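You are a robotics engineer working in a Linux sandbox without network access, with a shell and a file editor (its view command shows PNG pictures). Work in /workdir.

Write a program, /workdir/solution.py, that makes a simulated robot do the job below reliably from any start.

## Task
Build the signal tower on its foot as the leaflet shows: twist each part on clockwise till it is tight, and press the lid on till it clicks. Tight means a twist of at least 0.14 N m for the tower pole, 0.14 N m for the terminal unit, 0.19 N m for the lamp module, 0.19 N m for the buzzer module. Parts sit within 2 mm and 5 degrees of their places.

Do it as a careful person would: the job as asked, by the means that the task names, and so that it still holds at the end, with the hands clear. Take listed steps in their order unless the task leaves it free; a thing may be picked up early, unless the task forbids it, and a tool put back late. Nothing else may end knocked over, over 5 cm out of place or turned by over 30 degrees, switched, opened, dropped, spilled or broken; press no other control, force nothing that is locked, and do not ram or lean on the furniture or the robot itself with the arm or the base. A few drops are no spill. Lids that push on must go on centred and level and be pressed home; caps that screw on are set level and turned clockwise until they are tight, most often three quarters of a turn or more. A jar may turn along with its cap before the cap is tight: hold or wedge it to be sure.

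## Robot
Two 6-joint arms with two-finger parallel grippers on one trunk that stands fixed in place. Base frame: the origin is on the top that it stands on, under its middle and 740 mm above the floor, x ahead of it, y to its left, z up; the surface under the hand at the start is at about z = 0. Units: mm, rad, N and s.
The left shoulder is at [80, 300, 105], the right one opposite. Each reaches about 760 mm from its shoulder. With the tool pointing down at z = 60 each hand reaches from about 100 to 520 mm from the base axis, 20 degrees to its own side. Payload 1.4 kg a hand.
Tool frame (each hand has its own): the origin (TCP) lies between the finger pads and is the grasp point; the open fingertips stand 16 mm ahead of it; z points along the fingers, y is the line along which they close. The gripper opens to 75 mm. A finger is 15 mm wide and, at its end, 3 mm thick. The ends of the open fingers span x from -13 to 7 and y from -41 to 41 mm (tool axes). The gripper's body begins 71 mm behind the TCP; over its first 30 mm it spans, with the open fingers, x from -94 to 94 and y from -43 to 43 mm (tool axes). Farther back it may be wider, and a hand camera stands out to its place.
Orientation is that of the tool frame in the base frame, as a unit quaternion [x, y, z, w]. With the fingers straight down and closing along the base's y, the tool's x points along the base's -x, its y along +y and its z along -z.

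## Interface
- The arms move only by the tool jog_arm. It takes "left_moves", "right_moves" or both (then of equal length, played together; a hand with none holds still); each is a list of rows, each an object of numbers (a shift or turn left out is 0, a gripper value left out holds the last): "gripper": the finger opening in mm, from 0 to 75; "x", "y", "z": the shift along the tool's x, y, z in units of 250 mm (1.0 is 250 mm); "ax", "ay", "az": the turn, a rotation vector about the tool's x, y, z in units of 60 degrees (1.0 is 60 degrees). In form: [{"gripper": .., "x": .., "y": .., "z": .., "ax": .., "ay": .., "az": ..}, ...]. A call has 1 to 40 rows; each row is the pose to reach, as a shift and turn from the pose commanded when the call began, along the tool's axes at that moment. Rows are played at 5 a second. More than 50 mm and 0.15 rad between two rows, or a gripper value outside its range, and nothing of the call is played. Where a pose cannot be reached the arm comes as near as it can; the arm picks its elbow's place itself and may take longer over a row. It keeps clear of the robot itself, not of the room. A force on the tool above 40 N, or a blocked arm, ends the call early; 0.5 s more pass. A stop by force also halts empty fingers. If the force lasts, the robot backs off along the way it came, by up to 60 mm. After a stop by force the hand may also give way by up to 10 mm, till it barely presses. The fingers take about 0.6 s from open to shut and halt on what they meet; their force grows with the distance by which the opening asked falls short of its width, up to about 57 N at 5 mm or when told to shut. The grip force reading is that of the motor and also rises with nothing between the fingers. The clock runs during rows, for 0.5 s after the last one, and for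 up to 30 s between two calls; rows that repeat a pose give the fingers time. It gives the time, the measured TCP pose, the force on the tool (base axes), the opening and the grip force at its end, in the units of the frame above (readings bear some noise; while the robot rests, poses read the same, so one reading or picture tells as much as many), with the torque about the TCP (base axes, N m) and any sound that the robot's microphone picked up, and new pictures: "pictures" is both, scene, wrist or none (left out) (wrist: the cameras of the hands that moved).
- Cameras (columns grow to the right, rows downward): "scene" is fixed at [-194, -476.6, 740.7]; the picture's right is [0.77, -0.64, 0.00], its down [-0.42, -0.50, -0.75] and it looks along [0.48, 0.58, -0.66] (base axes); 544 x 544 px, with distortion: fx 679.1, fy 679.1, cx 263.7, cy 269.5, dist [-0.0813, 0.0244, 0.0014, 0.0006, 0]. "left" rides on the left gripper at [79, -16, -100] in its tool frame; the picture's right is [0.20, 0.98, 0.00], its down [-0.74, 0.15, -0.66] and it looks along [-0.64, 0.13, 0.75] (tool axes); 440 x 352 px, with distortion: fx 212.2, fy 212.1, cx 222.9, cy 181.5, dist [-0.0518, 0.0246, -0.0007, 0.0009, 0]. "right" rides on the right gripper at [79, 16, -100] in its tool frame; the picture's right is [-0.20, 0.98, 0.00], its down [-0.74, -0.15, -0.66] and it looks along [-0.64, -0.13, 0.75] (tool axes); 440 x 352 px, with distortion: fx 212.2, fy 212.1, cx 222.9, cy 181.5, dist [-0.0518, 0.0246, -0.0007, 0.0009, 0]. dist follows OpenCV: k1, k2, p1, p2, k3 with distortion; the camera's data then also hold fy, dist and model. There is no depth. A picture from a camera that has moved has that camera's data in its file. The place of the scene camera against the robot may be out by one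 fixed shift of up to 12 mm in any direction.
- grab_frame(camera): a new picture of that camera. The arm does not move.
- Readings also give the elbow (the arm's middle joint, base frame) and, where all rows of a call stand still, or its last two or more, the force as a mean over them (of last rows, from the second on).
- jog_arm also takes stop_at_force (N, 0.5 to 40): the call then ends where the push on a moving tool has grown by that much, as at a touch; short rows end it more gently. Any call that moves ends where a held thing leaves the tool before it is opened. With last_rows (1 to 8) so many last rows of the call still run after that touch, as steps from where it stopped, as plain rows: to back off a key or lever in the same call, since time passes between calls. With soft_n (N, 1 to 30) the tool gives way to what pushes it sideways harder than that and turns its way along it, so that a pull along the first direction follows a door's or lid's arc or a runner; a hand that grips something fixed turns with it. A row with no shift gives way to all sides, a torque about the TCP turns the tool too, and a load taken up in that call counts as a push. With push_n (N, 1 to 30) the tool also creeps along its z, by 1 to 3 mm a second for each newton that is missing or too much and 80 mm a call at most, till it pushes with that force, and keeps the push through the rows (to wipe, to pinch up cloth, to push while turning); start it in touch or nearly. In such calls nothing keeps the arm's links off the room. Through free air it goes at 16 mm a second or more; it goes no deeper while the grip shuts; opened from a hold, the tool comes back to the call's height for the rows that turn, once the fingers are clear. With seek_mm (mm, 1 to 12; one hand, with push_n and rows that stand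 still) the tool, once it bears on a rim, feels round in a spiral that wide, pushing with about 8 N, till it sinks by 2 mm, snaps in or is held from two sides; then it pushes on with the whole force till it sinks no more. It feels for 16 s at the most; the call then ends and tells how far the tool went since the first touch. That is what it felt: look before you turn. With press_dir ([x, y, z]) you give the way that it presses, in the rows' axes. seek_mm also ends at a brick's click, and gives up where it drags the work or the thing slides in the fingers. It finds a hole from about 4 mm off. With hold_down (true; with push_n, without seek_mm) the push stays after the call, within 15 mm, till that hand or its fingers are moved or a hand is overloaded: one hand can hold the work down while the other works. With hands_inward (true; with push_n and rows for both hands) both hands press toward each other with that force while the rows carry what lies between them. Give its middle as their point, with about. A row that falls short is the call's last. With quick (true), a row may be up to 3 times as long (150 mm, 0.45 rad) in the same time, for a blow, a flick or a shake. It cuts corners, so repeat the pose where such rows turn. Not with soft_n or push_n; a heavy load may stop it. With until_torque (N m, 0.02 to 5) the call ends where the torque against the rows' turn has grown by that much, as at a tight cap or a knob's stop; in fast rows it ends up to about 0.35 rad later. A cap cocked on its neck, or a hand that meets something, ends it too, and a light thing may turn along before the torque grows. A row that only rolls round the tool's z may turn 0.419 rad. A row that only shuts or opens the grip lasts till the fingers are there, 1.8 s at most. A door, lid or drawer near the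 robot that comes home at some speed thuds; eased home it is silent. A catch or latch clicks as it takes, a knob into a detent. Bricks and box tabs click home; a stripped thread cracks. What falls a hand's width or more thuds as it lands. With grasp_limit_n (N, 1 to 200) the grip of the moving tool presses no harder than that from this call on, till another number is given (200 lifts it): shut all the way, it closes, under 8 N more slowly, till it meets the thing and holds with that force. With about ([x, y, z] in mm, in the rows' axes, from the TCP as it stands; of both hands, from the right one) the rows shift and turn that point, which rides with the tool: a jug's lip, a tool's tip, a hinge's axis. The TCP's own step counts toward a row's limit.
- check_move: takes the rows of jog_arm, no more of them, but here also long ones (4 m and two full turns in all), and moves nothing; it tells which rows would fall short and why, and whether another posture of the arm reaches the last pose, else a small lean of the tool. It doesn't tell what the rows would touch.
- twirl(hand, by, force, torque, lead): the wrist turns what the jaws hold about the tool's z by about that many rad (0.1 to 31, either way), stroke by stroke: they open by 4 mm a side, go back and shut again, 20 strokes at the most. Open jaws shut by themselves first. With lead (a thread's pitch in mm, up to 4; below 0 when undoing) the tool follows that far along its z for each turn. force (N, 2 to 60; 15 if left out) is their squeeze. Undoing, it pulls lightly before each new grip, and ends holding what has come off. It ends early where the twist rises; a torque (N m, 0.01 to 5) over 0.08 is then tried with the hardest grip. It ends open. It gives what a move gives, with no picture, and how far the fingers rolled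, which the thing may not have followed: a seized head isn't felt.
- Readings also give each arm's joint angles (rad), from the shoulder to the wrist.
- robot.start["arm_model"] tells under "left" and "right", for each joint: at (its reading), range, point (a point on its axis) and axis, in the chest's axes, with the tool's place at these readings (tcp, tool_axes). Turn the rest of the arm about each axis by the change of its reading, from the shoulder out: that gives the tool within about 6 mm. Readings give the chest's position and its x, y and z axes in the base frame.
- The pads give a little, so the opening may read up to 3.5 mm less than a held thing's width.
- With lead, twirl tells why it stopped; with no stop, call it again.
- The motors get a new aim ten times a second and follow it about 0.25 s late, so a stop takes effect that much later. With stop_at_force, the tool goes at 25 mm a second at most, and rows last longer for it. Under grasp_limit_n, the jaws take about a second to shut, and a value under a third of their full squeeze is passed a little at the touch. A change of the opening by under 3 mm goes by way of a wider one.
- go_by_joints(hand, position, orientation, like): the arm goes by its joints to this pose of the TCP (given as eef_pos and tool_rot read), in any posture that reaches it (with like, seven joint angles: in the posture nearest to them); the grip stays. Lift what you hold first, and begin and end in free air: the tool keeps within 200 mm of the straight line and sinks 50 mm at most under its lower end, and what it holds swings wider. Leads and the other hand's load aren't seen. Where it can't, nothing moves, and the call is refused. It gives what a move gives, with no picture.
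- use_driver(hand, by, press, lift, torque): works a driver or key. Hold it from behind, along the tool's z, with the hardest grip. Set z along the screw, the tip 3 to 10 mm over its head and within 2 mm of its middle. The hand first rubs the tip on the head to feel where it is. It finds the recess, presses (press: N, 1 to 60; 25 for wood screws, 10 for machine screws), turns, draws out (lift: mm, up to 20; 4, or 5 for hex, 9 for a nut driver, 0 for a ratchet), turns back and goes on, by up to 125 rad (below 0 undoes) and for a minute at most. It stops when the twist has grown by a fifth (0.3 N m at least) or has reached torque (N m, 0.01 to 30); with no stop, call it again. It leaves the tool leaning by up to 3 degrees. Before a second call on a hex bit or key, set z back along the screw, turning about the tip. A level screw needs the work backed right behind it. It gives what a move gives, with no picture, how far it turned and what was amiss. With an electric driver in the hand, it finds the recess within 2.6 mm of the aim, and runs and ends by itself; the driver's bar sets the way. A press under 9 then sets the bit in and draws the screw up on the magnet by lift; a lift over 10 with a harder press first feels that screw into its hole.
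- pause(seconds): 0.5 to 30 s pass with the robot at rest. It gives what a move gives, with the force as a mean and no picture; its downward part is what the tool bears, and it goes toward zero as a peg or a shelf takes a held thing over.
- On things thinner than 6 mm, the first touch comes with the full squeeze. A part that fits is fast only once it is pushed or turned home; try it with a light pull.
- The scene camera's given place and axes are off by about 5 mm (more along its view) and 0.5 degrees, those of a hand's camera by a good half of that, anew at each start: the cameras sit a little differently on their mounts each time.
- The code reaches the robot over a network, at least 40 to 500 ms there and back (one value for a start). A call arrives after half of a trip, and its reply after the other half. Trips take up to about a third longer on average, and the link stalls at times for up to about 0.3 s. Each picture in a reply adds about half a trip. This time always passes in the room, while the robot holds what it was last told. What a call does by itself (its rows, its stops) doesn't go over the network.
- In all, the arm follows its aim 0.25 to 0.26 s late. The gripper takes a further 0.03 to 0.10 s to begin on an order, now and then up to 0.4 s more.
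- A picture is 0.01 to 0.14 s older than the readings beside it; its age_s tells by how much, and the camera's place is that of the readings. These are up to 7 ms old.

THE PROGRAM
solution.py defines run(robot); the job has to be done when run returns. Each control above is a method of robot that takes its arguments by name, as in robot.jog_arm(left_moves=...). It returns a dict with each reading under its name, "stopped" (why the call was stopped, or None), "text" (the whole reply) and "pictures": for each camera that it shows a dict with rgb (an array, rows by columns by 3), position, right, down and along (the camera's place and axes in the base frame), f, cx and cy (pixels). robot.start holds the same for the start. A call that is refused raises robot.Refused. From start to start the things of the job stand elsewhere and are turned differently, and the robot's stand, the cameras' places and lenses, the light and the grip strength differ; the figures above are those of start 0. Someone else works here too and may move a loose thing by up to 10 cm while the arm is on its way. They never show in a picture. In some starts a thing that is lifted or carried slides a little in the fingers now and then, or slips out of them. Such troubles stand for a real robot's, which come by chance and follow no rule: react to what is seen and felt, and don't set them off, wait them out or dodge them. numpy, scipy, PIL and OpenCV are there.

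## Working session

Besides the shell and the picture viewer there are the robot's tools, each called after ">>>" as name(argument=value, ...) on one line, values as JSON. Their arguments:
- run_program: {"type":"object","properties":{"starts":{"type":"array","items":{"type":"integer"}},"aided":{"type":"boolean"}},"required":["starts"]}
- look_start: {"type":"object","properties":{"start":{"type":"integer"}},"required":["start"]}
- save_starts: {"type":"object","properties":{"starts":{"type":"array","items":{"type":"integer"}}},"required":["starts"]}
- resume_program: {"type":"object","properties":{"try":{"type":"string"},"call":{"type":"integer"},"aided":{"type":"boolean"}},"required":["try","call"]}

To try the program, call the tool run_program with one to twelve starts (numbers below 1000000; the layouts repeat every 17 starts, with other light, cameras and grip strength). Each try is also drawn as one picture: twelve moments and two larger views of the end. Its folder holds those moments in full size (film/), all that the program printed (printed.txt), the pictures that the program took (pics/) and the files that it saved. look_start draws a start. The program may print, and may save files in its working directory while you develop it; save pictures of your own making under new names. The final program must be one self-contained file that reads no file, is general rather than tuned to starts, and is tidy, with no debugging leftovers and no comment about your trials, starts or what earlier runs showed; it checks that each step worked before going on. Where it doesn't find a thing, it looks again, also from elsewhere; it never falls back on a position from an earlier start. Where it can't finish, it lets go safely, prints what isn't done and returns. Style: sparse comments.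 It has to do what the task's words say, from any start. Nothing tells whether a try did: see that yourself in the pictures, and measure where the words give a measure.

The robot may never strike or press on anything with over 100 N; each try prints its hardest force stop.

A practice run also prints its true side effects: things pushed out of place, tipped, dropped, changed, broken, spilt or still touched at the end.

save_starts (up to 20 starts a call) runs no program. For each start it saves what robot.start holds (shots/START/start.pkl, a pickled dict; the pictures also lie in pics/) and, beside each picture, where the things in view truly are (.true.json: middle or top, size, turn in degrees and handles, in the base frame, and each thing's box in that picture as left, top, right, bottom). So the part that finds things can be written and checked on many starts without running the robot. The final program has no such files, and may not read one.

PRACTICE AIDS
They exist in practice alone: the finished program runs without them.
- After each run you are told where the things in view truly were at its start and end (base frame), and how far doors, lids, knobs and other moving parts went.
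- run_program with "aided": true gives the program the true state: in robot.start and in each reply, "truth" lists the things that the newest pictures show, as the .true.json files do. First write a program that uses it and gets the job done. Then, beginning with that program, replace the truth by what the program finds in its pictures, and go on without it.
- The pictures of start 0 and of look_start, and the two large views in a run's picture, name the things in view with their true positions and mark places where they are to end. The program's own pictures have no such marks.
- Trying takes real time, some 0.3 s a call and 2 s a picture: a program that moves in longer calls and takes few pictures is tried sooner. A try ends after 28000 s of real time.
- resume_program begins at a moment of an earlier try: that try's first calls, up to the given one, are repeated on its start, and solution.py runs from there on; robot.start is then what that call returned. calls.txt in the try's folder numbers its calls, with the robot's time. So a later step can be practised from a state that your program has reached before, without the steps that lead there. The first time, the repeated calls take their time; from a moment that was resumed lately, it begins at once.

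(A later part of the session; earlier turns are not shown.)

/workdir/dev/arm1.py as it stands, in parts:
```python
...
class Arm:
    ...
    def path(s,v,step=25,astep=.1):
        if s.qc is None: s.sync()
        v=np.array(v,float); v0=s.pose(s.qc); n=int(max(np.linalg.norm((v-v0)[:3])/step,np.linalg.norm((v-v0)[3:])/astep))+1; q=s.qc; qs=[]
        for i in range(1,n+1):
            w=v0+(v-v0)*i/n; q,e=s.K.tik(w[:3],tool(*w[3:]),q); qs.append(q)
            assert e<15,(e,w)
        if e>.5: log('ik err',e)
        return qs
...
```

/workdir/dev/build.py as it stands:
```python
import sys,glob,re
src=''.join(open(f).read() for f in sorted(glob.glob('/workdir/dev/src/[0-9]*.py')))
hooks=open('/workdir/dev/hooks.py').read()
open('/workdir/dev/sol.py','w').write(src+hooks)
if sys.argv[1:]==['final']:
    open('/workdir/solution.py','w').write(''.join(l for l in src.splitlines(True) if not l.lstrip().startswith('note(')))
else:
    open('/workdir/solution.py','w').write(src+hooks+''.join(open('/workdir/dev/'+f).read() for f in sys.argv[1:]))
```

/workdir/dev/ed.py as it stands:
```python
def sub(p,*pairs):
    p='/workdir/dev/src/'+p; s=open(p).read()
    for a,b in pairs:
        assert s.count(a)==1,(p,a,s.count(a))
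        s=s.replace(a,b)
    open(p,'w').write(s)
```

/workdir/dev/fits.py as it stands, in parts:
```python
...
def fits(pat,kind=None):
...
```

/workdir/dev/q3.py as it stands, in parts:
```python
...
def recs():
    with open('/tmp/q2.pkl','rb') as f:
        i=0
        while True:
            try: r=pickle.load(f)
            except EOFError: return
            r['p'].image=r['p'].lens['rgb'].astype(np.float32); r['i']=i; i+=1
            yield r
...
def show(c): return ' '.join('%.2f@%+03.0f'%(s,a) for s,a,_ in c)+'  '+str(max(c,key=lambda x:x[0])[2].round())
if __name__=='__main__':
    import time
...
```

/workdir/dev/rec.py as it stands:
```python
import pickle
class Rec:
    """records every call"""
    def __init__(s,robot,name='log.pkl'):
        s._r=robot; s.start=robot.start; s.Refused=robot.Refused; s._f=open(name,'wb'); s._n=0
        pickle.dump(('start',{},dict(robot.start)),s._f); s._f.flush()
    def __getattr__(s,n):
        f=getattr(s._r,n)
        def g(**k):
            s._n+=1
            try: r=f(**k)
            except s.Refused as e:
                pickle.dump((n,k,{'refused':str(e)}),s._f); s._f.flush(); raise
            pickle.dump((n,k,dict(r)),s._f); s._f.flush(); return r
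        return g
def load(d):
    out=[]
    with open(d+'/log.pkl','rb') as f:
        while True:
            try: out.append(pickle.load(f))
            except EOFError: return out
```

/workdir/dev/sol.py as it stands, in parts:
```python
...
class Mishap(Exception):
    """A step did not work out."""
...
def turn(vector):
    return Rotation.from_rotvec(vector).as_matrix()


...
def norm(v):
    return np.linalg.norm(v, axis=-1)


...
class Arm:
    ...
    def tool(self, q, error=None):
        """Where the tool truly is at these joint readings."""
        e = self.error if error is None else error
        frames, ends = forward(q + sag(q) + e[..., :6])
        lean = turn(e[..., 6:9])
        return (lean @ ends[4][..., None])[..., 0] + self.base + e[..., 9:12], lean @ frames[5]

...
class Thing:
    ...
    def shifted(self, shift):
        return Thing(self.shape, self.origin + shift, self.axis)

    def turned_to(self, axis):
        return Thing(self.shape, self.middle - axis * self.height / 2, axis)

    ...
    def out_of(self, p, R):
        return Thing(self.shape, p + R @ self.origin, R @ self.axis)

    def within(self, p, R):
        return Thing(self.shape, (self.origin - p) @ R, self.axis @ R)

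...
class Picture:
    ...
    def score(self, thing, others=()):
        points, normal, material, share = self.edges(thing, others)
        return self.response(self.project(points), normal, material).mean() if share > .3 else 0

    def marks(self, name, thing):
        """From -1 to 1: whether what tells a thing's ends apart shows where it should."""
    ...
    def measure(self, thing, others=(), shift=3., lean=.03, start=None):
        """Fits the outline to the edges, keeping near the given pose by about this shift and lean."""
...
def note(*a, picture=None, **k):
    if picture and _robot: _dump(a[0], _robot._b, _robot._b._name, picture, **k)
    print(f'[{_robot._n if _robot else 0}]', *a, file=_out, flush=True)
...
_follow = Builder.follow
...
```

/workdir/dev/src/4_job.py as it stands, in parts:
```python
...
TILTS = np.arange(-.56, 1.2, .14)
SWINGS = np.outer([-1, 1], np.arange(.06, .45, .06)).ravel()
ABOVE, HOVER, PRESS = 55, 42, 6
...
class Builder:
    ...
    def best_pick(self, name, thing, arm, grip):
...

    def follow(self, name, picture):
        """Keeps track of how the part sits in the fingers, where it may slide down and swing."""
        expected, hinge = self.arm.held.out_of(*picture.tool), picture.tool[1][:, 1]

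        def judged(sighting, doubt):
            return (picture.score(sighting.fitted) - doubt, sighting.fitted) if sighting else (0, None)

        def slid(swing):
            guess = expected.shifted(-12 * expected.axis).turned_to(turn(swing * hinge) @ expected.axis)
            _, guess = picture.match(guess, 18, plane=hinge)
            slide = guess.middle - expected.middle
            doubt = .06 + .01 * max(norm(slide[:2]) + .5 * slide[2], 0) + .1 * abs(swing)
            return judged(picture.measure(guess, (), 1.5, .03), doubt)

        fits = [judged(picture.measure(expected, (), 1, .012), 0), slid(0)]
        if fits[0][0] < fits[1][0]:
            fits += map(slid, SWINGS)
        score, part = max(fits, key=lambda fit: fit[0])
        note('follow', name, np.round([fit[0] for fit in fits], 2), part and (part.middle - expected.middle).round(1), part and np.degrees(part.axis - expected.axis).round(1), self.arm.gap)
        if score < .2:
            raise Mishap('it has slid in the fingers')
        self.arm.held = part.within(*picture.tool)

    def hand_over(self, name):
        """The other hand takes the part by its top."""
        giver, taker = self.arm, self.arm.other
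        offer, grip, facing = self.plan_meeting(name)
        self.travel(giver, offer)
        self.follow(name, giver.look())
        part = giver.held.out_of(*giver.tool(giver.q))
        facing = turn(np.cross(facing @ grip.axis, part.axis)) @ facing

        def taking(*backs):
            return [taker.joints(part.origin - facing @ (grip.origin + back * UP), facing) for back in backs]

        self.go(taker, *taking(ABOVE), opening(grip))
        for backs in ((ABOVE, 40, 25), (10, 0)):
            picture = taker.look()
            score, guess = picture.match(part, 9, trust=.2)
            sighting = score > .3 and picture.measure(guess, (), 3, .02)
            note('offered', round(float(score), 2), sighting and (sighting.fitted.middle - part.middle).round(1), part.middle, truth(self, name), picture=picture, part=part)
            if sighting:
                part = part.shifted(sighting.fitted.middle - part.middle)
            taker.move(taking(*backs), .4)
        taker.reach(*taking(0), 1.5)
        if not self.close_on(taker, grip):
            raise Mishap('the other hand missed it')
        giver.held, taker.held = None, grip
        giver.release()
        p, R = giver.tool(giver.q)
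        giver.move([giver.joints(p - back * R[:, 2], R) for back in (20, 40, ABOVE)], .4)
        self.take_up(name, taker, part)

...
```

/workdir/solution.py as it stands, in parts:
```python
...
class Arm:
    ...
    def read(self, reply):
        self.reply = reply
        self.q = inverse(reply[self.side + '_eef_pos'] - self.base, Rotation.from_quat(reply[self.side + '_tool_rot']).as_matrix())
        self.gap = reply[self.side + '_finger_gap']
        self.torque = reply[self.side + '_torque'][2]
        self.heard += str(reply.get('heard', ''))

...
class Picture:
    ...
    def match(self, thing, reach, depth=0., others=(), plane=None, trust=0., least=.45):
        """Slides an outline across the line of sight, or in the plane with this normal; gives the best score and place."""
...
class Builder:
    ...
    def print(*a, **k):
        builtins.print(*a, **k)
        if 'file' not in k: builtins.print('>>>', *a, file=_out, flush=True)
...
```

>>> run_program(starts=[8,123,57,40], aided=true)

```text
start 8: the program ran to its end; ended at 763 s after 395 calls; force stops 0; side effects: none; picture: runs/053_start8/film.png
truly, at the start (base frame, mm): tower pole middle [146.0, -43.0, 30.0], turned -86.0 degrees; terminal unit middle [330.0, 218.0, 21.0], turned 45.0 degrees; lamp module middle [235.0, -336.0, 21.0], turned -1.0 degrees; lamp module middle [307.0, 57.0, 21.0], turned -26.0 degrees; lamp module middle [302.0, -188.0, 21.0], turned -13.0 degrees; ring binder middle [480.0, 470.0, 159.0], turned -90.0 degrees; small maze ring middle [406.0, -461.0, 9.0], turned -30.0 degrees; leaflet middle [522.0, 1.0, 133.0], turned -91.0 degrees; clear cover middle [245.0, -580.0, 22.0], turned -70.0 degrees; cover rest middle [245.0, -580.0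, 6.0], turned -90.0 degrees
truly, at the end (base frame, mm): terminal unit middle [250.0, -30.0, 85.0], turned 82.0 degrees; lamp module middle [250.0, -30.0, 122.0], turned 74.0 degrees; lamp module middle [250.0, -30.0, 158.0], turned -61.0 degrees; lamp module middle [250.0, -30.0, 194.0], turned -21.0 degrees; buzzer module middle [250.0, -30.0, 230.0], turned -60.0 degrees; tower lid middle [250.0, -30.0, 254.0], turned 91.0 degrees; clear cover middle [245.0, -580.0, 22.0], turned -70.0 degrees; cover rest middle [245.0, -580.0, 6.0], turned -90.0 degrees; small maze ring middle [406.0, -461.0, 9.0], turned -30.0 degrees; ring binder middle [480.0, 470.0, 159.0], turned -90.0 degrees; brass nut middle [395.0, -600.0, 8.0], turned -90.0 degrees
The tower is built.

start 123: the program ran to its end; ended at 788 s after 361 calls; force stops 0; side effects: none; picture: runs/053_start123/film.png
truly, at the start (base frame, mm): tower pole middle [364.0, 139.0, 30.0], turned 175.0 degrees; terminal unit middle [191.0, 201.0, 21.0], turned -37.0 degrees; lamp module middle [254.0, -162.0, 21.0], turned 96.0 degrees; lamp module middle [402.0, 421.0, 21.0], turned -147.0 degrees; lamp module middle [152.0, 42.0, 21.0], turned 82.0 degrees; buzzer module middle [313.0, 279.0, 21.0], turned -17.0 degrees; tower lid middle [319.0, -10.0, 8.0], turned 120.0 degrees; small maze ring middle [456.0, -311.0, 9.0], turned -30.0 degrees; brass nut middle [445.0, -450.0, 8.0], turned -90.0 degrees; clear cover middle [295.0, -430.0, 22.0], turned -70.0 degrees; cover rest middle [295.0, -430.0, 6.0], turned -90.0 degrees; leaflet middle [516.0, 113.0, 133.0], turned -87.0 degrees; ring binder middle [530.0, 620.0, 159.0], turned -90.0 degrees; leaflet middle [591.0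, -680.0, 133.0], turned -90.0 degrees
truly, at the end (base frame, mm): tower pole middle [300.0, 120.0, 44.0], turned -128.0 degrees; terminal unit middle [300.0, 120.0, 85.0], turned 23.0 degrees; lamp module middle [300.0, 120.0, 122.0], turned 106.0 degrees; lamp module middle [300.0, 120.0, 158.0], turned 126.0 degrees; lamp module middle [300.0, 120.0, 194.0], turned 27.0 degrees; buzzer module middle [300.0, 120.0, 230.0], turned -112.0 degrees; tower lid middle [300.0, 120.0, 254.0], turned 135.0 degrees; clear cover middle [295.0, -430.0, 22.0], turned -70.0 degrees; cover rest middle [295.0, -430.0, 6.0], turned -90.0 degrees; small maze ring middle [456.0, -311.0, 9.0], turned -30.0 degrees; brass nut middle [445.0, -450.0, 8.0], turned -90.0 degrees; leaflet middle [516.0, 113.0, 133.0], turned -87.0 degrees; ring binder middle [530.0, 620.0, 159.0], turned -90.0 degrees
The tower is built.

start 57: the program ran to its end; ended at 748 s after 384 calls; force stops 0; side effects: none; picture: runs/053_start57/film.png
truly, at the start (base frame, mm): tower pole middle [210.0, 176.0, 30.0], turned 45.0 degrees; terminal unit middle [187.0, -38.0, 21.0], turned -28.0 degrees; lamp module middle [289.0, -190.0, 21.0], turned -85.0 degrees; lamp module middle [355.0, 76.0, 21.0], turned -76.0 degrees; lamp module middle [138.0, -184.0, 21.0], turned 28.0 degrees; buzzer module middle [201.0, 85.0, 21.0], turned 19.0 degrees; tower lid middle [370.0, -215.0, 8.0], turned -98.0 degrees; small maze ring middle [456.0, -411.0, 9.0], turned -30.0 degrees; ring binder middle [530.0, 520.0, 159.0], turned -90.0 degrees; clear cover middle [295.0, -530.0, 22.0], turned -70.0 degrees; cover rest middle [295.0, -530.0, 6.0], turned -90.0 degrees; brass nut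 middle [445.0, -550.0, 8.0], turned -90.0 degrees; leaflet middle [539.0, -9.0, 133.0], turned -89.0 degrees
truly, at the end (base frame, mm): terminal unit middle [300.0, 20.0, 85.0], turned 104.0 degrees; lamp module middle [300.0, 20.0, 122.0], turned -92.0 degrees; lamp module middle [300.0, 20.0, 158.0], turned 108.0 degrees; lamp module middle [300.0, 20.0, 194.0], turned 90.0 degrees; tower lid middle [300.0, 20.0, 254.0], turned -60.0 degrees; clear cover middle [295.0, -530.0, 22.0], turned -70.0 degrees; cover rest middle [295.0, -530.0, 6.0], turned -90.0 degrees; small maze ring middle [456.0, -411.0, 9.0], turned -30.0 degrees; brass nut middle [445.0, -550.0, 8.0], turned -90.0 degrees; ring binder middle [530.0, 520.0, 159.0], turned -90.0 degrees
The tower is built.

start 40: the program ran to its end; ended at 732 s after 365 calls; force stops 0; side effects: none; picture: runs/053_start40/film.png
truly, at the start (base frame, mm): tower pole middle [210.0, 176.0, 30.0], turned 45.0 degrees; terminal unit middle [187.0, -38.0, 21.0], turned -28.0 degrees; lamp module middle [289.0, -190.0, 21.0], turned -85.0 degrees; lamp module middle [355.0, 76.0, 21.0], turned -76.0 degrees; lamp module middle [138.0, -184.0, 21.0], turned 28.0 degrees; buzzer module middle [201.0, 85.0, 21.0], turned 19.0 degrees; tower lid middle [370.0, -215.0, 8.0], turned -98.0 degrees; small maze ring middle [456.0, -411.0, 9.0], turned -30.0 degrees; ring binder middle [530.0, 520.0, 159.0], turned -90.0 degrees; clear cover middle [295.0, -530.0, 22.0], turned -70.0 degrees; cover rest middle [295.0, -530.0, 6.0], turned -90.0 degrees; brass nut middle [445.0, -550.0, 8.0], turned -90.0 degrees; leaflet middle [539.0, -9.0, 133.0], turned -89.0 degrees
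truly, at the end (base frame, mm): tower pole middle [300.0, 20.0, 44.0], turned 121.0 degrees; terminal unit middle [300.0, 20.0, 85.0], turned 101.0 degrees; lamp module middle [300.0, 20.0, 122.0], turned -90.0 degrees; lamp module middle [300.0, 20.0, 158.0], turned -90.0 degrees; lamp module middle [300.0, 20.0, 194.0], turned 84.0 degrees; buzzer module middle [300.0, 20.0, 230.0], turned -37.0 degrees; tower lid middle [300.0, 20.0, 254.0], turned -59.0 degrees; clear cover middle [295.0, -530.0, 22.0], turned -70.0 degrees; cover rest middle [295.0, -530.0, 6.0], turned -90.0 degrees; small maze ring middle [456.0, -411.0, 9.0], turned -30.0 degrees; brass nut middle [445.0, -550.0, 8.0], turned -90.0 degrees
amber lamp: it is not where it was
The tower is built.
```

```bash
cd /workdir; cp dev/final_v3.py solution.py; python3 - <<'EOF'
import glob,re
for d in sorted(glob.glob('runs/053_*/notes.txt')):
    L=open(d).read().split('\n'); print(d)
    for i,l in enumerate(L):
        m=re.match(r'\[\d+\] follow ([a-z ]+) \[([^\]]*)\](.*)',l)
        if m and len(m.group(2).split())>2:
            print('  ',l[:l.index('[',3)],'best',max(map(float,m.group(2).split())),'exp',m.group(2).split()[0],m.group(3))
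            k=0
            for x in L[i+1:]:
                if 'offset' in x or 'on tower' in x: print('       ',x[:130])
                if 'on tower' in x: break
EOF
```

```text
runs/053_start123/notes.txt
runs/053_start40/notes.txt
runs/053_start57/notes.txt
   [187] follow green lamp  best 0.63 exp 0.63  [3.2 1.5 0.5] [-0.5 -0.2  0. ] 48.6
        [187] offset [-2.2 -0.6 43.3] [-0.1  0.1] | true [296.0, 19.0, 163.0] yaw -2.0 tilt 0
        [190] offset [-0.7 -0.1 20.6] [-0.1 -0.1] | true [298.0, 19.0, 141.0] yaw -2.0 tilt 0
        [195] offset [-0.4  0.4 12.3] [ 0.2 -0.1] | true [298.0, 19.0, 133.0] yaw -2.0 tilt 1
        [197] offset [0.7 0.8 3.8] [-0.4  0. ] | true [300.0, 20.0, 124.0] yaw -2.0 tilt 0
        [205] on tower green lamp 0.67 [ 0.1 -0.1  1.4] | true [300.0, 20.0, 122.0] yaw -92.0 tilt 0
runs/053_start8/notes.txt
```

```bash
cd /workdir; cat > dev/c6.py <<'EOF'

_pick = Builder.pick
def _p(b, name, hold):
    done = b.__dict__.setdefault('_done', ['lid'])
    rng = b.__dict__.setdefault('_rng', np.random.default_rng(int(abs(b.arm.robot.start['left_eef_pos'][0]) * 10)))
    if name in done or b.known[name].axis[2] < .9: return _pick(b, name, hold)
    for _ in range(20):
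        sw, d = rng.choice([-1, 1]) * rng.uniform(.08, .28), rng.uniform(8, 14)
        grip = hold.grip.turned_to(turn([0, sw, 0]) @ hold.grip.axis); grip = grip.shifted(-d * grip.axis)
        new = b.best_pick(name, b.known[name], hold.arm, grip)
        if new.cost < 6: break
    else: return _pick(b, name, hold)
    _pick(b, name, new); done.append(name)
    note('FAKE SLIDE', name, round(np.degrees(sw)), round(d), 'hand', round(np.arcsin(-hold.grip.axis[0]), 2))
    b.arm.held = hold.grip
Builder.pick = _p
EOF
python3 dev/build.py c6.py
```

```text
(no output)
```

>>> run_program(starts=[123,8,62], aided=true)

```text
start 123: the program ran to its end; ended at 1040 s after 490 calls; force stops 0; side effects: none; picture: runs/054_start123/film.png
truly, at the start (base frame, mm): tower pole middle [364.0, 139.0, 30.0], turned 175.0 degrees; terminal unit middle [191.0, 201.0, 21.0], turned -37.0 degrees; lamp module middle [254.0, -162.0, 21.0], turned 96.0 degrees; lamp module middle [402.0, 421.0, 21.0], turned -147.0 degrees; lamp module middle [152.0, 42.0, 21.0], turned 82.0 degrees; buzzer module middle [313.0, 279.0, 21.0], turned -17.0 degrees; tower lid middle [319.0, -10.0, 8.0], turned 120.0 degrees; small maze ring middle [456.0, -311.0, 9.0], turned -30.0 degrees; brass nut middle [445.0, -450.0, 8.0], turned -90.0 degrees; clear cover middle [295.0, -430.0, 22.0], turned -70.0 degrees; cover rest middle [295.0, -430.0, 6.0], turned -90.0 degrees; leaflet middle [516.0, 113.0, 133.0], turned -87.0 degrees; ring binder middle [530.0, 620.0, 159.0], turned -90.0 degrees; leaflet middle [591.0, -680.0, 133.0], turned -90.0 degrees
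truly, at the end (base frame, mm): tower pole middle [300.0, 120.0, 44.0], turned -128.0 degrees; terminal unit middle [300.0, 120.0, 85.0], turned 13.0 degrees; lamp module middle [300.0, 120.0, 122.0], turned 128.0 degrees; lamp module middle [300.0, 120.0, 158.0], turned 126.0 degrees; lamp module middle [300.0, 120.0, 194.0], turned 85.0 degrees; buzzer module middle [300.0, 120.0, 230.0], turned -105.0 degrees; tower lid middle [300.0, 120.0, 254.0], turned 135.0 degrees; clear cover middle [295.0, -430.0, 22.0], turned -70.0 degrees; cover rest middle [295.0, -430.0, 6.0], turned -90.0 degrees; small maze ring middle [456.0, -311.0, 9.0], turned -30.0 degrees; brass nut middle [445.0, -450.0, 8.0], turned -90.0 degrees; leaflet middle [516.0, 113.0, 133.0], turned -87.0 degrees; ring binder middle [530.0, 620.0, 159.0], turned -90.0 degrees
red lamp: it is not on the tower
The tower is built.

start 8: the program ran to its end; ended at 865 s after 467 calls; force stops 0; side effects: none; picture: runs/054_start8/film.png
truly, at the start (base frame, mm): tower pole middle [146.0, -43.0, 30.0], turned -86.0 degrees; terminal unit middle [330.0, 218.0, 21.0], turned 45.0 degrees; lamp module middle [235.0, -336.0, 21.0], turned -1.0 degrees; lamp module middle [307.0, 57.0, 21.0], turned -26.0 degrees; lamp module middle [302.0, -188.0, 21.0], turned -13.0 degrees; ring binder middle [480.0, 470.0, 159.0], turned -90.0 degrees; small maze ring middle [406.0, -461.0, 9.0], turned -30.0 degrees; leaflet middle [522.0, 1.0, 133.0], turned -91.0 degrees; clear cover middle [245.0, -580.0, 22.0], turned -70.0 degrees; cover rest middle [245.0, -580.0, 6.0], turned -90.0 degrees
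truly, at the end (base frame, mm): terminal unit middle [250.0, -30.0, 85.0], turned 93.0 degrees; lamp module middle [250.0, -30.0, 122.0], turned 73.0 degrees; lamp module middle [250.0, -30.0, 158.0], turned -30.0 degrees; lamp module middle [250.0, -30.0, 194.0], turned -38.0 degrees; buzzer module middle [250.0, -30.0, 230.0], turned -66.0 degrees; tower lid middle [250.0, -30.0, 254.0], turned 91.0 degrees; clear cover middle [245.0, -580.0, 22.0], turned -70.0 degrees; cover rest middle [245.0, -580.0, 6.0], turned -90.0 degrees; small maze ring middle [406.0, -461.0, 9.0], turned -30.0 degrees; ring binder middle [480.0, 470.0, 159.0], turned -90.0 degrees; brass nut middle [395.0, -600.0, 8.0], turned -90.0 degrees
The tower is built.

start 62: the program ran to its end; ended at 1013 s after 466 calls; force stops 0; side effects: none; picture: runs/054_start62/film.png
truly, at the start (base frame, mm): tower pole middle [185.0, -382.0, 30.0], turned -65.0 degrees; terminal unit middle [96.0, 3.0, 21.0], turned -155.0 degrees; lamp module middle [366.0, -81.0, 21.0], turned -137.0 degrees; lamp module middle [397.0, -261.0, 21.0], turned 137.0 degrees; buzzer module middle [195.0, -182.0, 21.0], turned 137.0 degrees; tower lid middle [407.0, -166.0, 8.0], turned -67.0 degrees; leaflet middle [567.0, -199.0, 133.0], turned -90.0 degrees; ring binder middle [530.0, 320.0, 159.0], turned -90.0 degrees; small maze ring middle [456.0, -611.0, 9.0], turned -30.0 degrees
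truly, at the end (base frame, mm): tower pole middle [300.0, -180.0, 44.0], turned 154.0 degrees; terminal unit middle [300.0, -180.0, 85.0], turned 14.0 degrees; lamp module middle [300.0, -180.0, 122.0], turned -172.0 degrees; lamp module middle [300.0, -180.0, 158.0], turned -96.0 degrees; lamp module middle [300.0, -180.0, 194.0], turned -58.0 degrees; buzzer module middle [300.0, -180.0, 230.0], turned 131.0 degrees; tower lid middle [300.0, -180.0, 254.0], turned 21.0 degrees; ring binder middle [530.0, 320.0, 159.0], turned -90.0 degrees; small maze ring middle [456.0, -611.0, 9.0], turned -30.0 degrees; leaflet middle [567.0, -199.0, 133.0], turned -90.0 degrees; clear cover middle [295.0, -730.0, 22.0], turned -70.0 degrees; cover rest middle [295.0, -730.0, 6.0], turned -90.0 degrees
red lamp: it is not where it was
red lamp: it is not on the tower
The tower is built.
```

```bash
cd /workdir; cp dev/final_v3.py solution.py; cat > dev/q5.py <<'EOF'
import glob,re,sys
for d in sorted(glob.glob('/workdir/runs/'+sys.argv[1]+'/notes.txt')):
    L=open(d).read().split('\n'); print(d[14:])
    for i,l in enumerate(L):
        if 'FAKE' in l:
            offs=[];fo=None
            for x in L[i+1:]:
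                m=re.match(r'\[\d+\] follow ([a-z ]+) \[([^\]]*)\](.*)',x)
                if m and not fo: s=list(map(float,m.group(2).split())); fo=(s[:2],max(s),m.group(3))
                if 'offset' in x: offs.append(re.sub(r' +',' ',x[x.index('offset')+7:]))
                if 'stroke' in x or '>>>' in x: break
            print(' ',l,fo,len(offs),x[:60] if '>>>' in x else '')
            for o in (offs if '>>>' in x else offs[-2:]): print('        ',o)
EOF
python3 dev/q5.py '054_*' | cut -c1-200
```

```text
054_start123/notes.txt
  [50] FAKE SLIDE pole -8 12 hand 0.7 ([0.33, 0.4], 0.5, ' [ -0.2   0.1 -10.6] [-4.5 -7.3 -0.6] 23.6') 4 
         [-0.4 -0.3 14. ] [0.1 0. ] | true [300.0, 121.0, 57.0] yaw -128.0 tilt 1
         [-0.9 -1.6 5. ] [-0.1 0.2] | true [300.0, 120.0, 48.0] yaw -128.0 tilt 0
  [128] FAKE SLIDE terminal unit 8 9 hand 0.28 ([0.34, 0.49], 0.58, ' [-0.7 -0.4 -8.7] [ 3.2  6.6 -0.5] 48.8') 4 
         [ 0.3 -0.2 14.9] [ 0.1 -0.1] | true [301.0, 120.0, 100.0] yaw 13.0 tilt 1
         [ 0.1 -0. 4.4] [-0.4 0.2] | true [300.0, 120.0, 90.0] yaw 13.0 tilt 0
  [196] FAKE SLIDE green lamp -7 9 hand 0.84 ([0.1, 0.63], 0.63, ' [  4.    3.  -10.6] [-1.8 -1.  -0. ] 48.4') 4 
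         [-0.2 0.5 11.5] [-0.1 0.1] | true [299.0, 119.0, 133.0] yaw -142.0 tilt 4
         [0.6 0.4 2.9] [-0.3 0.3] | true [299.0, 119.0, 125.0] yaw -142.0 tilt 4
  [234] FAKE SLIDE amber lamp -6 12 hand 0.84 ([0.1, 0.65], 0.65, ' [  4.1   2.7 -13.3] [-2.7 -1.1 -0. ] 48.4') 4 
         [-0.4 0.2 11.1] [ 0.1 -0.1] | true [298.0, 118.0, 170.0] yaw -144.0 tilt 3
         [1.2 1.1 2.3] [-0.6 -0. ] | true [299.0, 119.0, 161.0] yaw -144.0 tilt 4
  [273] FAKE SLIDE red lamp -14 11 hand 0.84 ([0.27, 0.62], 0.65, ' [ -2.8   9.3 -14.5] [ 3.  -5.8 -0.3] 48.4') 6 >>> red lamp: it is not on the tower
         [-2.7 9.3 26.7] [ 2.7 -5.4] | true [300.0, 120.0, 225.0] yaw 117.0 tilt 13
         [-0.5 -0.7 21.8] [ 0.1 -0.2] | true [301.0, 112.0, 221.0] yaw 118.0 tilt 7
         [ 1.2 -0.9 16.6] [-0.4 -0.9] | true [303.0, 112.0, 215.0] yaw 118.0 tilt 7
         [-1.4 -0.9 9.7] [0.6 0. ] | true [300.0, 113.0, 208.0] yaw 117.0 tilt 6
         [-0.5 -0.6 6.3] [0.7 0.5] | true [301.0, 114.0, 204.0] yaw 117.0 tilt 5
         [0.1 0.2 0.4] [ 0.1 -0.6] | true [301.0, 115.0, 198.0] yaw 117.0 tilt 6
  [422] FAKE SLIDE buzzer -8 13 hand 0.84 ([0.26, 0.54], 0.57, ' [  1.3   0.4 -14.3] [-8.2 -2.1 -0.6] 48.4') 4 
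         [ 0.2 -0.2 11.9] [-0.2 0.2] | true [300.0, 120.0, 242.0] yaw -15.0 tilt 0
         [-0.2 -0.1 2.1] [-0.5 0.3] | true [300.0, 120.0, 232.0] yaw -15.0 tilt 0
054_start62/notes.txt
  [50] FAKE SLIDE pole 9 9 hand 0.0 ([0.36, 0.41], 0.53, ' [ 1.4 -1.5 -7.2] [-7.2  5.2 -0.7] 23.4') 5 
         [ 0.3 -0.7 15. ] [0. 0.4] | true [301.0, -181.0, 60.0] yaw 154.0 tilt 1
         [-0.3 0.6 3.2] [-0.6 0.3] | true [300.0, -180.0, 48.0] yaw 154.0 tilt 0
  [127] FAKE SLIDE terminal unit -10 8 hand 0.0 ([0.35, 0.51], 0.68, ' [-1.5  1.4 -7.7] [ 7.4 -6.2 -0.9] 48.6') 4 
         [-0.7 0.3 15.3] [0.5 0. ] | true [300.0, -180.0, 101.0] yaw 14.0 tilt 0
         [-0.3 0.7 3.8] [-0. 0.] | true [300.0, -180.0, 90.0] yaw 14.0 tilt 0
  [197] FAKE SLIDE green lamp -11 10 hand 0.7 ([0.19, 0.55], 0.56, ' [  1.    5.8 -11.8] [-0.6 -8.5 -0.6] 48.6') 4 
         [ 0.3 -0.4 11.5] [-0. -0.1] | true [300.0, -183.0, 136.0] yaw -82.0 tilt 2
         [-0.1 2.1 1.8] [ 0.2 -0.1] | true [300.0, -180.0, 124.0] yaw -83.0 tilt 0
  [231] FAKE SLIDE amber lamp 8 13 hand 0.84 ([0.12, 0.51], 0.66, ' [ -0.7  -3.1 -14. ] [ 0.5  7.1 -0.5] 48.6') 5 
         [-0.1 -0.1 11.7] [0.3 0.3] | true [300.0, -181.0, 169.0] yaw -6.0 tilt 0
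         [-0.1 0.8 2.7] [-0.4 -0.2] | true [300.0, -180.0, 160.0] yaw -6.0 tilt 0
  [286] FAKE SLIDE red lamp -9 14 hand 0.84 ([0.11, 0.62], 0.63, ' [  0.9   4.5 -15.9] [-0.6 -5.2 -0.2] 48.6') 4 >>> red lamp: it is not on the tower
         [ 1.1 3.9 23.1] [ 0. -4.5] | true [300.0, -181.0, 219.0] yaw -157.0 tilt 8
         [-0.7 -0.8 20. ] [ 0.4 -0.2] | true [299.0, -184.0, 216.0] yaw -157.0 tilt 3
         [ 0.6 0.2 12.1] [-0.3 -0.5] | true [300.0, -183.0, 208.0] yaw -157.0 tilt 3
         [-0.4 -0.7 3.3] [-0.5 -0.7] | true [299.0, -183.0, 199.0] yaw -157.0 tilt 3
  [386] FAKE SLIDE buzzer -7 11 hand 0.84 ([0.28, 0.45], 0.5, ' [  0.8   3.1 -15.7] [-2.7 -8.7 -0.6] 48.3') 7 
         [-0.2 -0.7 11. ] [-0. 0.3] | true [300.0, -180.0, 241.0] yaw -139.0 tilt 1
         [ 0. -0.3 2.2] [-0.7 -0.2] | true [299.0, -180.0, 232.0] yaw -139.0 tilt 0
054_start8/notes.txt
  [50] FAKE SLIDE pole -5 9 hand 0.0 ([0.45, 0.46], 0.53, ' [-1.9  1.  -7.8] [ 8.8 -4.2 -0.9] 23.4') 13 
         [-3.9 2.7 15.2] [-0.1 0.3] | true [247.0, -28.0, 59.0] yaw 40.0 tilt 5
         [-3.2 2.5 5.1] [-0.7 -0.2] | true [248.0, -28.0, 49.0] yaw 40.0 tilt 6
  [154] FAKE SLIDE terminal unit 10 12 hand 0.7 ([0.29, 0.43], 0.55, ' [-2.7 -0.7 -9.8] [ 7.2  2.5 -0.6] 48.6') 6 
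         [ 0.2 0.4 16.1] [0.6 0.5] | true [250.0, -29.0, 102.0] yaw 93.0 tilt 0
         [-0.2 -0.3 5. ] [0.6 0.9] | true [250.0, -30.0, 90.0] yaw 93.0 tilt 0
  [258] FAKE SLIDE green lamp -10 9 hand 0.7 ([0.24, 0.55], 0.56, ' [-1.1  2.1 -7.6] [ 4.1 -9.3 -0.8] 48.6') 4 
         [ 0.4 -0.6 11.1] [ 0. -0.1] | true [251.0, -30.0, 132.0] yaw 163.0 tilt 1
         [-0.1 -0.3 2.4] [ 0.3 -0.4] | true [250.0, -30.0, 124.0] yaw 163.0 tilt 0
  [292] FAKE SLIDE amber lamp -9 11 hand 0.84 ([0.14, 0.58], 0.58, ' [ 0.2  0.1 -9.7] [-9.5  0.2 -0.7] 48.6') 6 
         [ 0.3 0. 12.2] [-0.1 0. ] | true [250.0, -30.0, 169.0] yaw 75.0 tilt 0
         [-0.2 0.2 3.1] [-0.3 0.2] | true [250.0, -30.0, 160.0] yaw 75.0 tilt 0
  [338] FAKE SLIDE red lamp 8 12 hand 0.84 ([0.2, 0.66], 0.69, ' [  1.1  -2.8 -11.1] [-2.5  6.1 -0.5] 48.6') 4 
         [-0.8 -0.8 11.6] [-0. 0.3] | true [249.0, -31.0, 205.0] yaw 52.0 tilt 0
         [-0.7 2. 2.1] [-0.3 -0.1] | true [250.0, -30.0, 196.0] yaw 52.0 tilt 0
  [378] FAKE SLIDE buzzer 7 13 hand 0.84 ([0.23, 0.55], 0.64, ' [ -3.2   0.5 -10.5] [ 5.1 -0.1 -0.2] 48.6') 8 
         [-0.5 -0.5 9.7] [ 0.1 -0.4] | true [251.0, -31.0, 239.0] yaw 24.0 tilt 2
         [0.1 0.1 1.6] [0.1 0.4] | true [250.0, -30.0, 232.0] yaw 24.0 tilt 0
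```

```bash
cd /workdir/dev; grep -n -B1 -A1 "not on the tower" ../runs/054_start62/notes.txt ../runs/054_start123/notes.txt | cut -c1-170; cat > q6.py <<'EOF'
import sys; sys.path.insert(0,'/workdir/dev')
from rec import load
import numpy as np
from scipy.spatial.transform import Rotation as Ro
d,a,b,side=sys.argv[1],int(sys.argv[2]),int(sys.argv[3]),sys.argv[4]
L=load('/workdir/runs/'+d)
for i in range(a,b):
    n,k,r=L[i]; p=np.array(r[side+'_eef_pos']); R=Ro.from_quat(r[side+'_tool_rot']).as_matrix()
    T=[t for t in r.get('truth',[]) if t['name']=='lamp module' and abs(t['centre'][2]-122)>3 and abs(t['centre'][2]-158)>3]
    print(i,len(k.get(side+'_moves',[])),k.get(side+'_moves',[{}])[0].get('gripper'),p.round(),'z',R[:,2].round(2),'gap',r[side+'_finger_gap'],r.get('heard',''),[(t['centre'],t['tilt']) for t in T])
EOF
n=$(grep -B1 "not on the tower" ../runs/054_start62/notes.txt | head -1 | sed 's/\[\([0-9]*\)\].*/\1/'); python3 q6.py 054_start62 $((n-2)) $((n+10)) right;  n=$(grep -B1 "not on the tower" ../runs/054_start123/notes.txt | head -1 | sed 's/\[\([0-9]*\)\].*/\1/'); python3 q6.py 054_start123 $((n-2)) $((n+10)) right
```

```text
../runs/054_start62/notes.txt-177-[300] offset [-0.4 -0.7  3.3] [-0.5 -0.7] | true [299.0, -183.0, 199.0] yaw -157.0 tilt 3
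../runs/054_start62/notes.txt:178:>>> red lamp: it is not on the tower
../runs/054_start62/notes.txt-179-[309] route 0.15 10.9 0.1 [10.9 44. ] 1.8 1.7
--
../runs/054_start123/notes.txt-157-[304] offset [0.1 0.2 0.4] [ 0.1 -0.6] | true [301.0, 115.0, 198.0] yaw 117.0 tilt 6
../runs/054_start123/notes.txt:158:>>> red lamp: it is not on the tower
../runs/054_start123/notes.txt-159-[315] route 0.15 18.1 0.0 [18.1 23. ] 2.3 2.2
298 1 None [ 302. -184.  221.] z [ 0.14  0.66 -0.73] gap 48.6  [([300.0, -183.0, 208.0], 3)]
299 5 None [ 301. -184.  212.] z [ 0.14  0.66 -0.74] gap 48.6  [([299.0, -183.0, 199.0], 3)]
300 1 None [ 301. -184.  212.] z [ 0.14  0.66 -0.74] gap 48.6  [([299.0, -183.0, 199.0], 3)]
301 1 None [ 301. -184.  212.] z [ 0.14  0.66 -0.74] gap 48.6  [([299.0, -183.0, 199.0], 3)]
302 3 71.6 [ 301. -184.  212.] z [ 0.14  0.66 -0.74] gap 71.8 thud [([60.0, -47.0, 24.0], 6)]
303 13 None [ 303. -182.  196.] z [ 0.15  0.73 -0.67] gap 71.8  [([57.0, -48.0, 21.0], 0)]
304 2 None [ 302. -182.  197.] z [ 0.15  0.73 -0.66] gap 71.8  [([57.0, -48.0, 21.0], 0)]
305 2 None [ 302. -180.  197.] z [ 0.15  0.73 -0.66] gap 71.8  [([57.0, -48.0, 21.0], 0)]
306 3 0.0 [ 302. -180.  195.] z [ 0.14  0.74 -0.66] gap 0.0  [([57.0, -48.0, 21.0], 0)]
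307 1 None [ 302. -180.  195.] z [ 0.15  0.74 -0.66] gap 0.0  [([57.0, -48.0, 21.0], 0)]
308 3 71.6 [ 302. -180.  195.] z [ 0.15  0.74 -0.66] gap 71.4  [([57.0, -48.0, 21.0], 0)]
309 5 None [ 299. -197.  232.] z [ 0.15  0.73 -0.66] gap 71.4  [([57.0, -48.0, 21.0], 0)]
302 1 None [302. 114. 219.] z [-0.2   0.62 -0.76] gap 48.4  [([301.0, 114.0, 204.0], 5)]
303 7 None [302. 115. 213.] z [-0.19  0.62 -0.76] gap 48.4  [([301.0, 115.0, 198.0], 6)]
304 1 None [302. 115. 213.] z [-0.19  0.62 -0.76] gap 48.4  [([301.0, 115.0, 198.0], 6)]
305 1 None [302. 115. 212.] z [-0.19  0.62 -0.76] gap 48.4  [([301.0, 115.0, 198.0], 6)]
306 3 71.6 [302. 115. 212.] z [-0.19  0.62 -0.76] gap 71.5 thud [([388.0, 227.0, 25.0], 90)]
307 14 None [302. 123. 192.] z [-0.23  0.7  -0.67] gap 71.5  [([388.0, 227.0, 25.0], 90)]
308 2 None [301. 123. 194.] z [-0.24  0.71 -0.66] gap 71.5  [([388.0, 227.0, 25.0], 90)]
309 2 None [301. 123. 196.] z [-0.24  0.71 -0.66] gap 71.5  [([388.0, 227.0, 25.0], 90)]
310 2 None [298. 124. 201.] z [-0.24  0.72 -0.66] gap 71.5  [([388.0, 227.0, 25.0], 90)]
311 2 None [300. 122. 197.] z [-0.23  0.72 -0.66] gap 71.5  [([388.0, 227.0, 25.0], 90)]
312 3 0.0 [301. 125. 199.] z [-0.24  0.72 -0.65] gap 0.0  [([388.0, 227.0, 25.0], 90)]
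313 1 None [300. 125. 199.] z [-0.24  0.72 -0.65] gap 0.0  [([388.0, 227.0, 25.0], 90)]
```

```bash
cd /workdir/dev; cat > q7.py <<'EOF'
from q3 import *
import os
if not os.path.exists('/tmp/q7.pkl'):
    C=[]
    for run in ('054_start123','054_start62','054_start8'):
        ns=[int(l[1:l.index(']')]) for l in open(f'/workdir/runs/{run}/notes.txt') if 'FAKE' in l]
        prev=None
        for f in fits(run,'follow'):
            if ns and f['n']>ns[0]:
                ns.pop(0); p=f['p']; C.append((run[4:]+' '+f['name'][:5],f['name'],p,f['before'],prev['after'].within(*prev['p'].tool).out_of(*p.tool)))
            prev=f
    import q1
    p=q1.PICS[339]; e=q1.HELD.out_of(*p.tool); C.append(('051 red','red lamp',p,e,e.turned_to(turn(-.25*p.tool[1][:,1])@e.axis).shifted([0,-2,-12])))
    for r in recs():
        if r['i'] in (37,44,61,66,109,145,146,148,254):
            p,e=r['p'],r['before']; sw={37:-9,109:-4,254:-7}.get(r['i'],0)
            C.append((f"real{r['i']} "+r['name'][:5],r['name'],p,e,e.turned_to(turn(np.radians(sw)*p.tool[1][:,1])@e.axis).shifted([0,0,(r['after'].middle-e.middle)[2]])))
    for c in C:
        arm=Arm.__new__(Arm); arm.table_colour=c[2].arm.table_colour; c[2].arm=arm
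    pickle.dump(C,open('/tmp/q7.pkl','wb'))
C=pickle.load(open('/tmp/q7.pkl','rb'))
if __name__=='__main__':
  R=[]
  for lab,name,p,e,t in C:
    hinge=p.tool[1][:,1]; ang=lambda x:np.degrees(np.arcsin(np.cross(e.axis,x.axis)@hinge)); rows=[]
    for lean in (.015,.03):
      row=[]
      for sw in np.arange(-.42,.43,.035):
        _,g=p.match(e.shifted(-12*e.axis).turned_to(turn(sw*hinge)@e.axis),18,plane=hinge); f=p.measure(g,(),1.5,lean)
        if f:
            x=f.fitted; row.append((sw,p.score(x),p.marks(name,x),norm((x.middle-e.middle)[:2]),(x.middle-e.middle)[2],norm((x.origin-t.origin)[:2]),ang(x)-ang(t),norm((g.middle-e.middle)[:2])))
      rows.append(np.array(row))
    R.append((lab,name,ang(t),rows))
  pickle.dump(R,open('/tmp/q7r.pkl','wb'))
EOF
timeout 560 python3 q7.py; cat > q8.py <<'EOF'
import pickle,numpy as np
R=pickle.load(open('/tmp/q7r.pkl','rb'))
def ev(li,step,km,kh,ks,show=False):
    E=[]
    for lab,name,a,rows in R:
        r=rows[li]; r=r[np.round(r[:,0]/.035)%step==0]
        m=r[:,1]+km*r[:,2]*(name!='pole')-kh*r[:,3]-ks*abs(r[:,0])-.01*np.maximum(r[:,7]+.5*r[:,4],0)
        b=r[m.argmax()]; E.append((b[5],abs(b[6])))
        if show: print('  ',lab,round(a),b.round(2)[1:7])
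    E=np.array(E); return E
for li in (0,1):
 for step in (1,2):
  for km in (0,.05,.1):
   print(li,step,km,' | '.join('%.1f/%.1f %.1f/%.1f'%(E[:,0].mean(),E[:,0].max(),E[:,1].mean(),E[:,1].max()) for kh in (0,.005,.01,.02) for E in [ev(li,step,km,kh,.1)]))
ev(1,1,.05,.01,.1,True)
EOF
python3 q8.py
```

```text
0 1 0 1.1/4.2 1.8/8.4 | 0.9/4.2 1.6/8.4 | 0.8/4.2 1.3/4.8 | 0.5/1.7 0.9/3.6
0 1 0.05 1.0/4.2 1.7/8.4 | 0.8/4.2 1.2/4.8 | 0.8/4.2 1.1/4.8 | 0.5/1.7 0.8/3.6
0 1 0.1 0.9/4.2 1.5/6.0 | 0.8/4.2 1.1/4.8 | 0.8/4.2 1.1/4.8 | 0.5/2.1 0.7/2.3
0 2 0 0.9/3.6 1.8/6.0 | 0.8/3.6 1.5/6.0 | 0.6/1.9 1.3/4.8 | 0.6/1.7 1.1/3.2
0 2 0.05 0.9/3.6 1.8/6.0 | 0.8/3.6 1.5/6.0 | 0.6/1.9 1.1/4.8 | 0.5/1.7 1.0/3.2
0 2 0.1 0.9/3.6 1.7/6.0 | 0.7/1.9 1.2/4.8 | 0.6/1.9 1.1/4.8 | 0.5/1.7 0.9/3.2
1 1 0 1.1/4.4 1.7/6.7 | 0.9/4.4 1.3/5.0 | 0.8/4.4 1.3/5.0 | 0.5/2.1 0.8/3.4
1 1 0.05 1.0/4.4 1.9/6.7 | 0.8/4.4 1.1/5.0 | 0.7/4.4 1.1/5.0 | 0.5/2.1 0.8/3.4
1 1 0.1 0.9/4.4 1.6/6.3 | 0.8/4.4 1.1/5.0 | 0.8/4.4 1.1/5.0 | 0.5/2.1 0.7/3.2
1 2 0 0.9/3.5 1.6/5.5 | 0.7/2.5 1.3/4.2 | 0.7/2.5 1.1/4.2 | 0.6/2.8 1.1/5.2
1 2 0.05 0.8/3.5 1.6/6.3 | 0.6/2.1 1.0/4.2 | 0.6/2.1 1.0/4.2 | 0.5/2.1 0.9/3.2
1 2 0.1 0.7/2.1 1.4/6.3 | 0.6/2.1 1.1/4.3 | 0.6/2.1 1.0/4.2 | 0.5/2.1 0.9/3.2
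   start123 pole -8 [  0.57  -1.     0.26 -10.63   0.74  -0.47]
   start123 termi 7 [ 0.65  1.    0.77 -8.73  0.2   0.29]
   start123 green -6 [ 0.7  -0.    2.19 -9.23  0.15  2.35]
   start123 amber -7 [  0.71  -0.     4.92 -13.29   1.94   4.19]
   start123 red l -15 [  0.72   0.58   2.72 -10.05   0.37   0.45]
   start123 buzze -7 [  0.64  -0.05   0.72 -14.03   0.64   0.18]
   start62 pole 9 [ 0.6   0.67  1.35 -8.21  0.22  0.69]
   start62 termi -9 [ 0.76  1.    2.04 -7.72  0.09 -0.29]
   start62 green -12 [ 0.62  0.91  2.23 -9.01  0.15  0.01]
   start62 amber 8 [  0.73  -0.     2.94 -14.26   0.12  -0.31]
   start62 red l -9 [  0.69   0.29   2.43 -14.15   1.03   0.63]
   start62 buzze -8 [  0.55   0.22   1.64 -15.27   0.13   0.83]
   start8 pole -5 [ 0.61 -0.13  2.24 -7.91  4.4  -4.95]
   start8 termi 11 [  0.62  -0.     1.67 -10.06   2.07  -3.22]
   start8 green -11 [ 0.64  0.75  1.87 -7.34  0.37  0.42]
   start8 amber -9 [ 0.66 -0.23  0.23 -9.71  0.51 -0.38]
   start8 red l 8 [  0.76  -0.     2.51 -11.63   0.33   0.27]
   start8 buzze 7 [  0.72  -0.     3.09 -10.61   0.53  -1.72]
   051 red -14 [  0.74   0.68   4.02 -11.23   2.    -0.31]
   real37 termi -9 [  0.68   1.     0.48 -18.88   0.76  -0.69]
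   real44 amber 0 [ 0.73 -0.    0.57 -7.82  0.67  1.44]
   real61 pole 0 [  0.63  -1.     0.18 -11.63   0.92   1.9 ]
   real66 amber 0 [  0.72   1.     0.12 -14.61   0.57   1.81]
   real109 termi -4 [ 0.73  1.    0.3  -6.47  0.19  0.54]
   real145 pole 0 [  0.64  -1.     1.23 -15.68   0.46   1.46]
   real146 green 0 [ 0.71 -0.    0.29 -6.73  0.31  0.3 ]
   real148 amber 0 [ 0.67  1.    0.19 -9.78  0.32  0.18]
   real254 red l -7 [  0.77  -0.06   0.55 -10.59   0.6    0.  ]
```

```bash
cd /workdir/dev; python3 - <<'EOF'
from ed import sub
src=open('src/4_job.py').read()
a=src.index('    def follow('); b=src.index('    def hand_over(')
src=src[:a]+'''    def follow(self, name, picture):
        """Keeps track of how the part sits in the fingers, where it may slide down and swing."""
        expected, hinge = self.arm.held.out_of(*picture.tool), picture.tool[1][:, 1]

        def fit(guess, shift, lean):
            sighting = picture.measure(guess, (), shift, lean)
            return (picture.score(sighting.fitted), sighting.fitted) if sighting else (0, guess)

        def slid(swing):
            guess = expected.shifted(-12 * expected.axis).turned_to(turn(swing * hinge) @ expected.axis)
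            score, part = fit(picture.match(guess, 18, plane=hinge)[1], 1.5, .02)
            return score - .06 - .1 * abs(swing), part, part.middle - expected.middle

        score, part = fit(expected, 1, .012)
        slid_score, _, slide = slid(0)
        if slid_score - .01 * max(norm(slide[:2]) + .5 * slide[2], 0) > score:
            score, part, _ = max(map(slid, SWINGS), key=lambda found: found[0] - .02 * norm(found[2][:2]))
        note('follow', name, np.round([score, slid_score], 2), (part.middle - expected.middle).round(1), np.degrees(part.axis - expected.axis).round(1), self.arm.gap)
        if score < .2:
            raise Mishap('it has slid in the fingers')
        self.arm.held = part.within(*picture.tool)

'''+src[b:]
open('src/4_job.py','w').write(src)
sub('4_job.py',("SWINGS = np.outer([-1, 1], np.arange(.06, .45, .06)).ravel()","SWINGS = np.linspace(-.4, .4, 21)"))
EOF
cd /workdir; python3 dev/build.py c6.py; cd dev; cat > q9.py <<'EOF'
from q7 import *
sol.note=lambda *a,**k: None
def run_follow(p,expected,name):
    b=Builder.__new__(Builder); b.arm=Arm.__new__(Arm); b.arm.held=expected.within(*p.tool); b.arm.gap=0
    try: sol._follow(b,name,p)
    except Mishap: return None
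    return b.arm.held.out_of(*p.tool)
E=[]
for lab,name,p,e,t in C:
    x=run_follow(p,e,name); E.append((round(float(norm((x.origin-t.origin)[:2])),1),round(float(np.degrees(norm(x.axis-t.axis))),1)))
print(E)
same=[]
for r in recs():
    a=run_follow(r['p'],r['before'],r['name'])
    d=(norm(a.middle-r['after'].middle),np.degrees(norm(a.axis-r['after'].axis))) if a else (99,99)
    if d[0]>1.5 or d[1]>1.5: print(r['i'],r['odd'],r['name'],np.round(d,1))
EOF
timeout 500 python3 q9.py
```

```text
[(0.6, 0.5), (0.2, 0.3), (0.1, 0.6), (0.7, 0.5), (0.3, 0.5), (0.8, 0.9), (0.2, 0.6), (0.3, 0.6), (0.1, 0.1), (0.6, 1.7), (1.0, 1.2), (1.7, 1.0), (0.1, 0.6), (0.8, 3.0), (0.3, 0.4), (0.5, 0.6), (0.3, 0.4), (0.7, 1.9), (1.6, 3.7), (1.2, 0.9), (0.7, 1.4), (1.1, 2.2), (0.9, 2.1), (0.2, 0.6), (0.7, 1.4), (0.3, 0.2), (0.3, 0.7), (0.9, 0.6)]
34 True terminal unit [15.5 11.5]
37 True terminal unit [1.5 9.3]
40 True terminal unit [0.8 7.6]
44 True amber lamp [1.1 1.6]
61 True pole [0.6 1.5]
66 True amber lamp [0.8 2.5]
109 True terminal unit [1.6 1.6]
161 True buzzer [1.5 1.9]
206 True pole [2.3 5. ]
229 True pole [11.7  1. ]
254 True red lamp [3.1 3.8]
```

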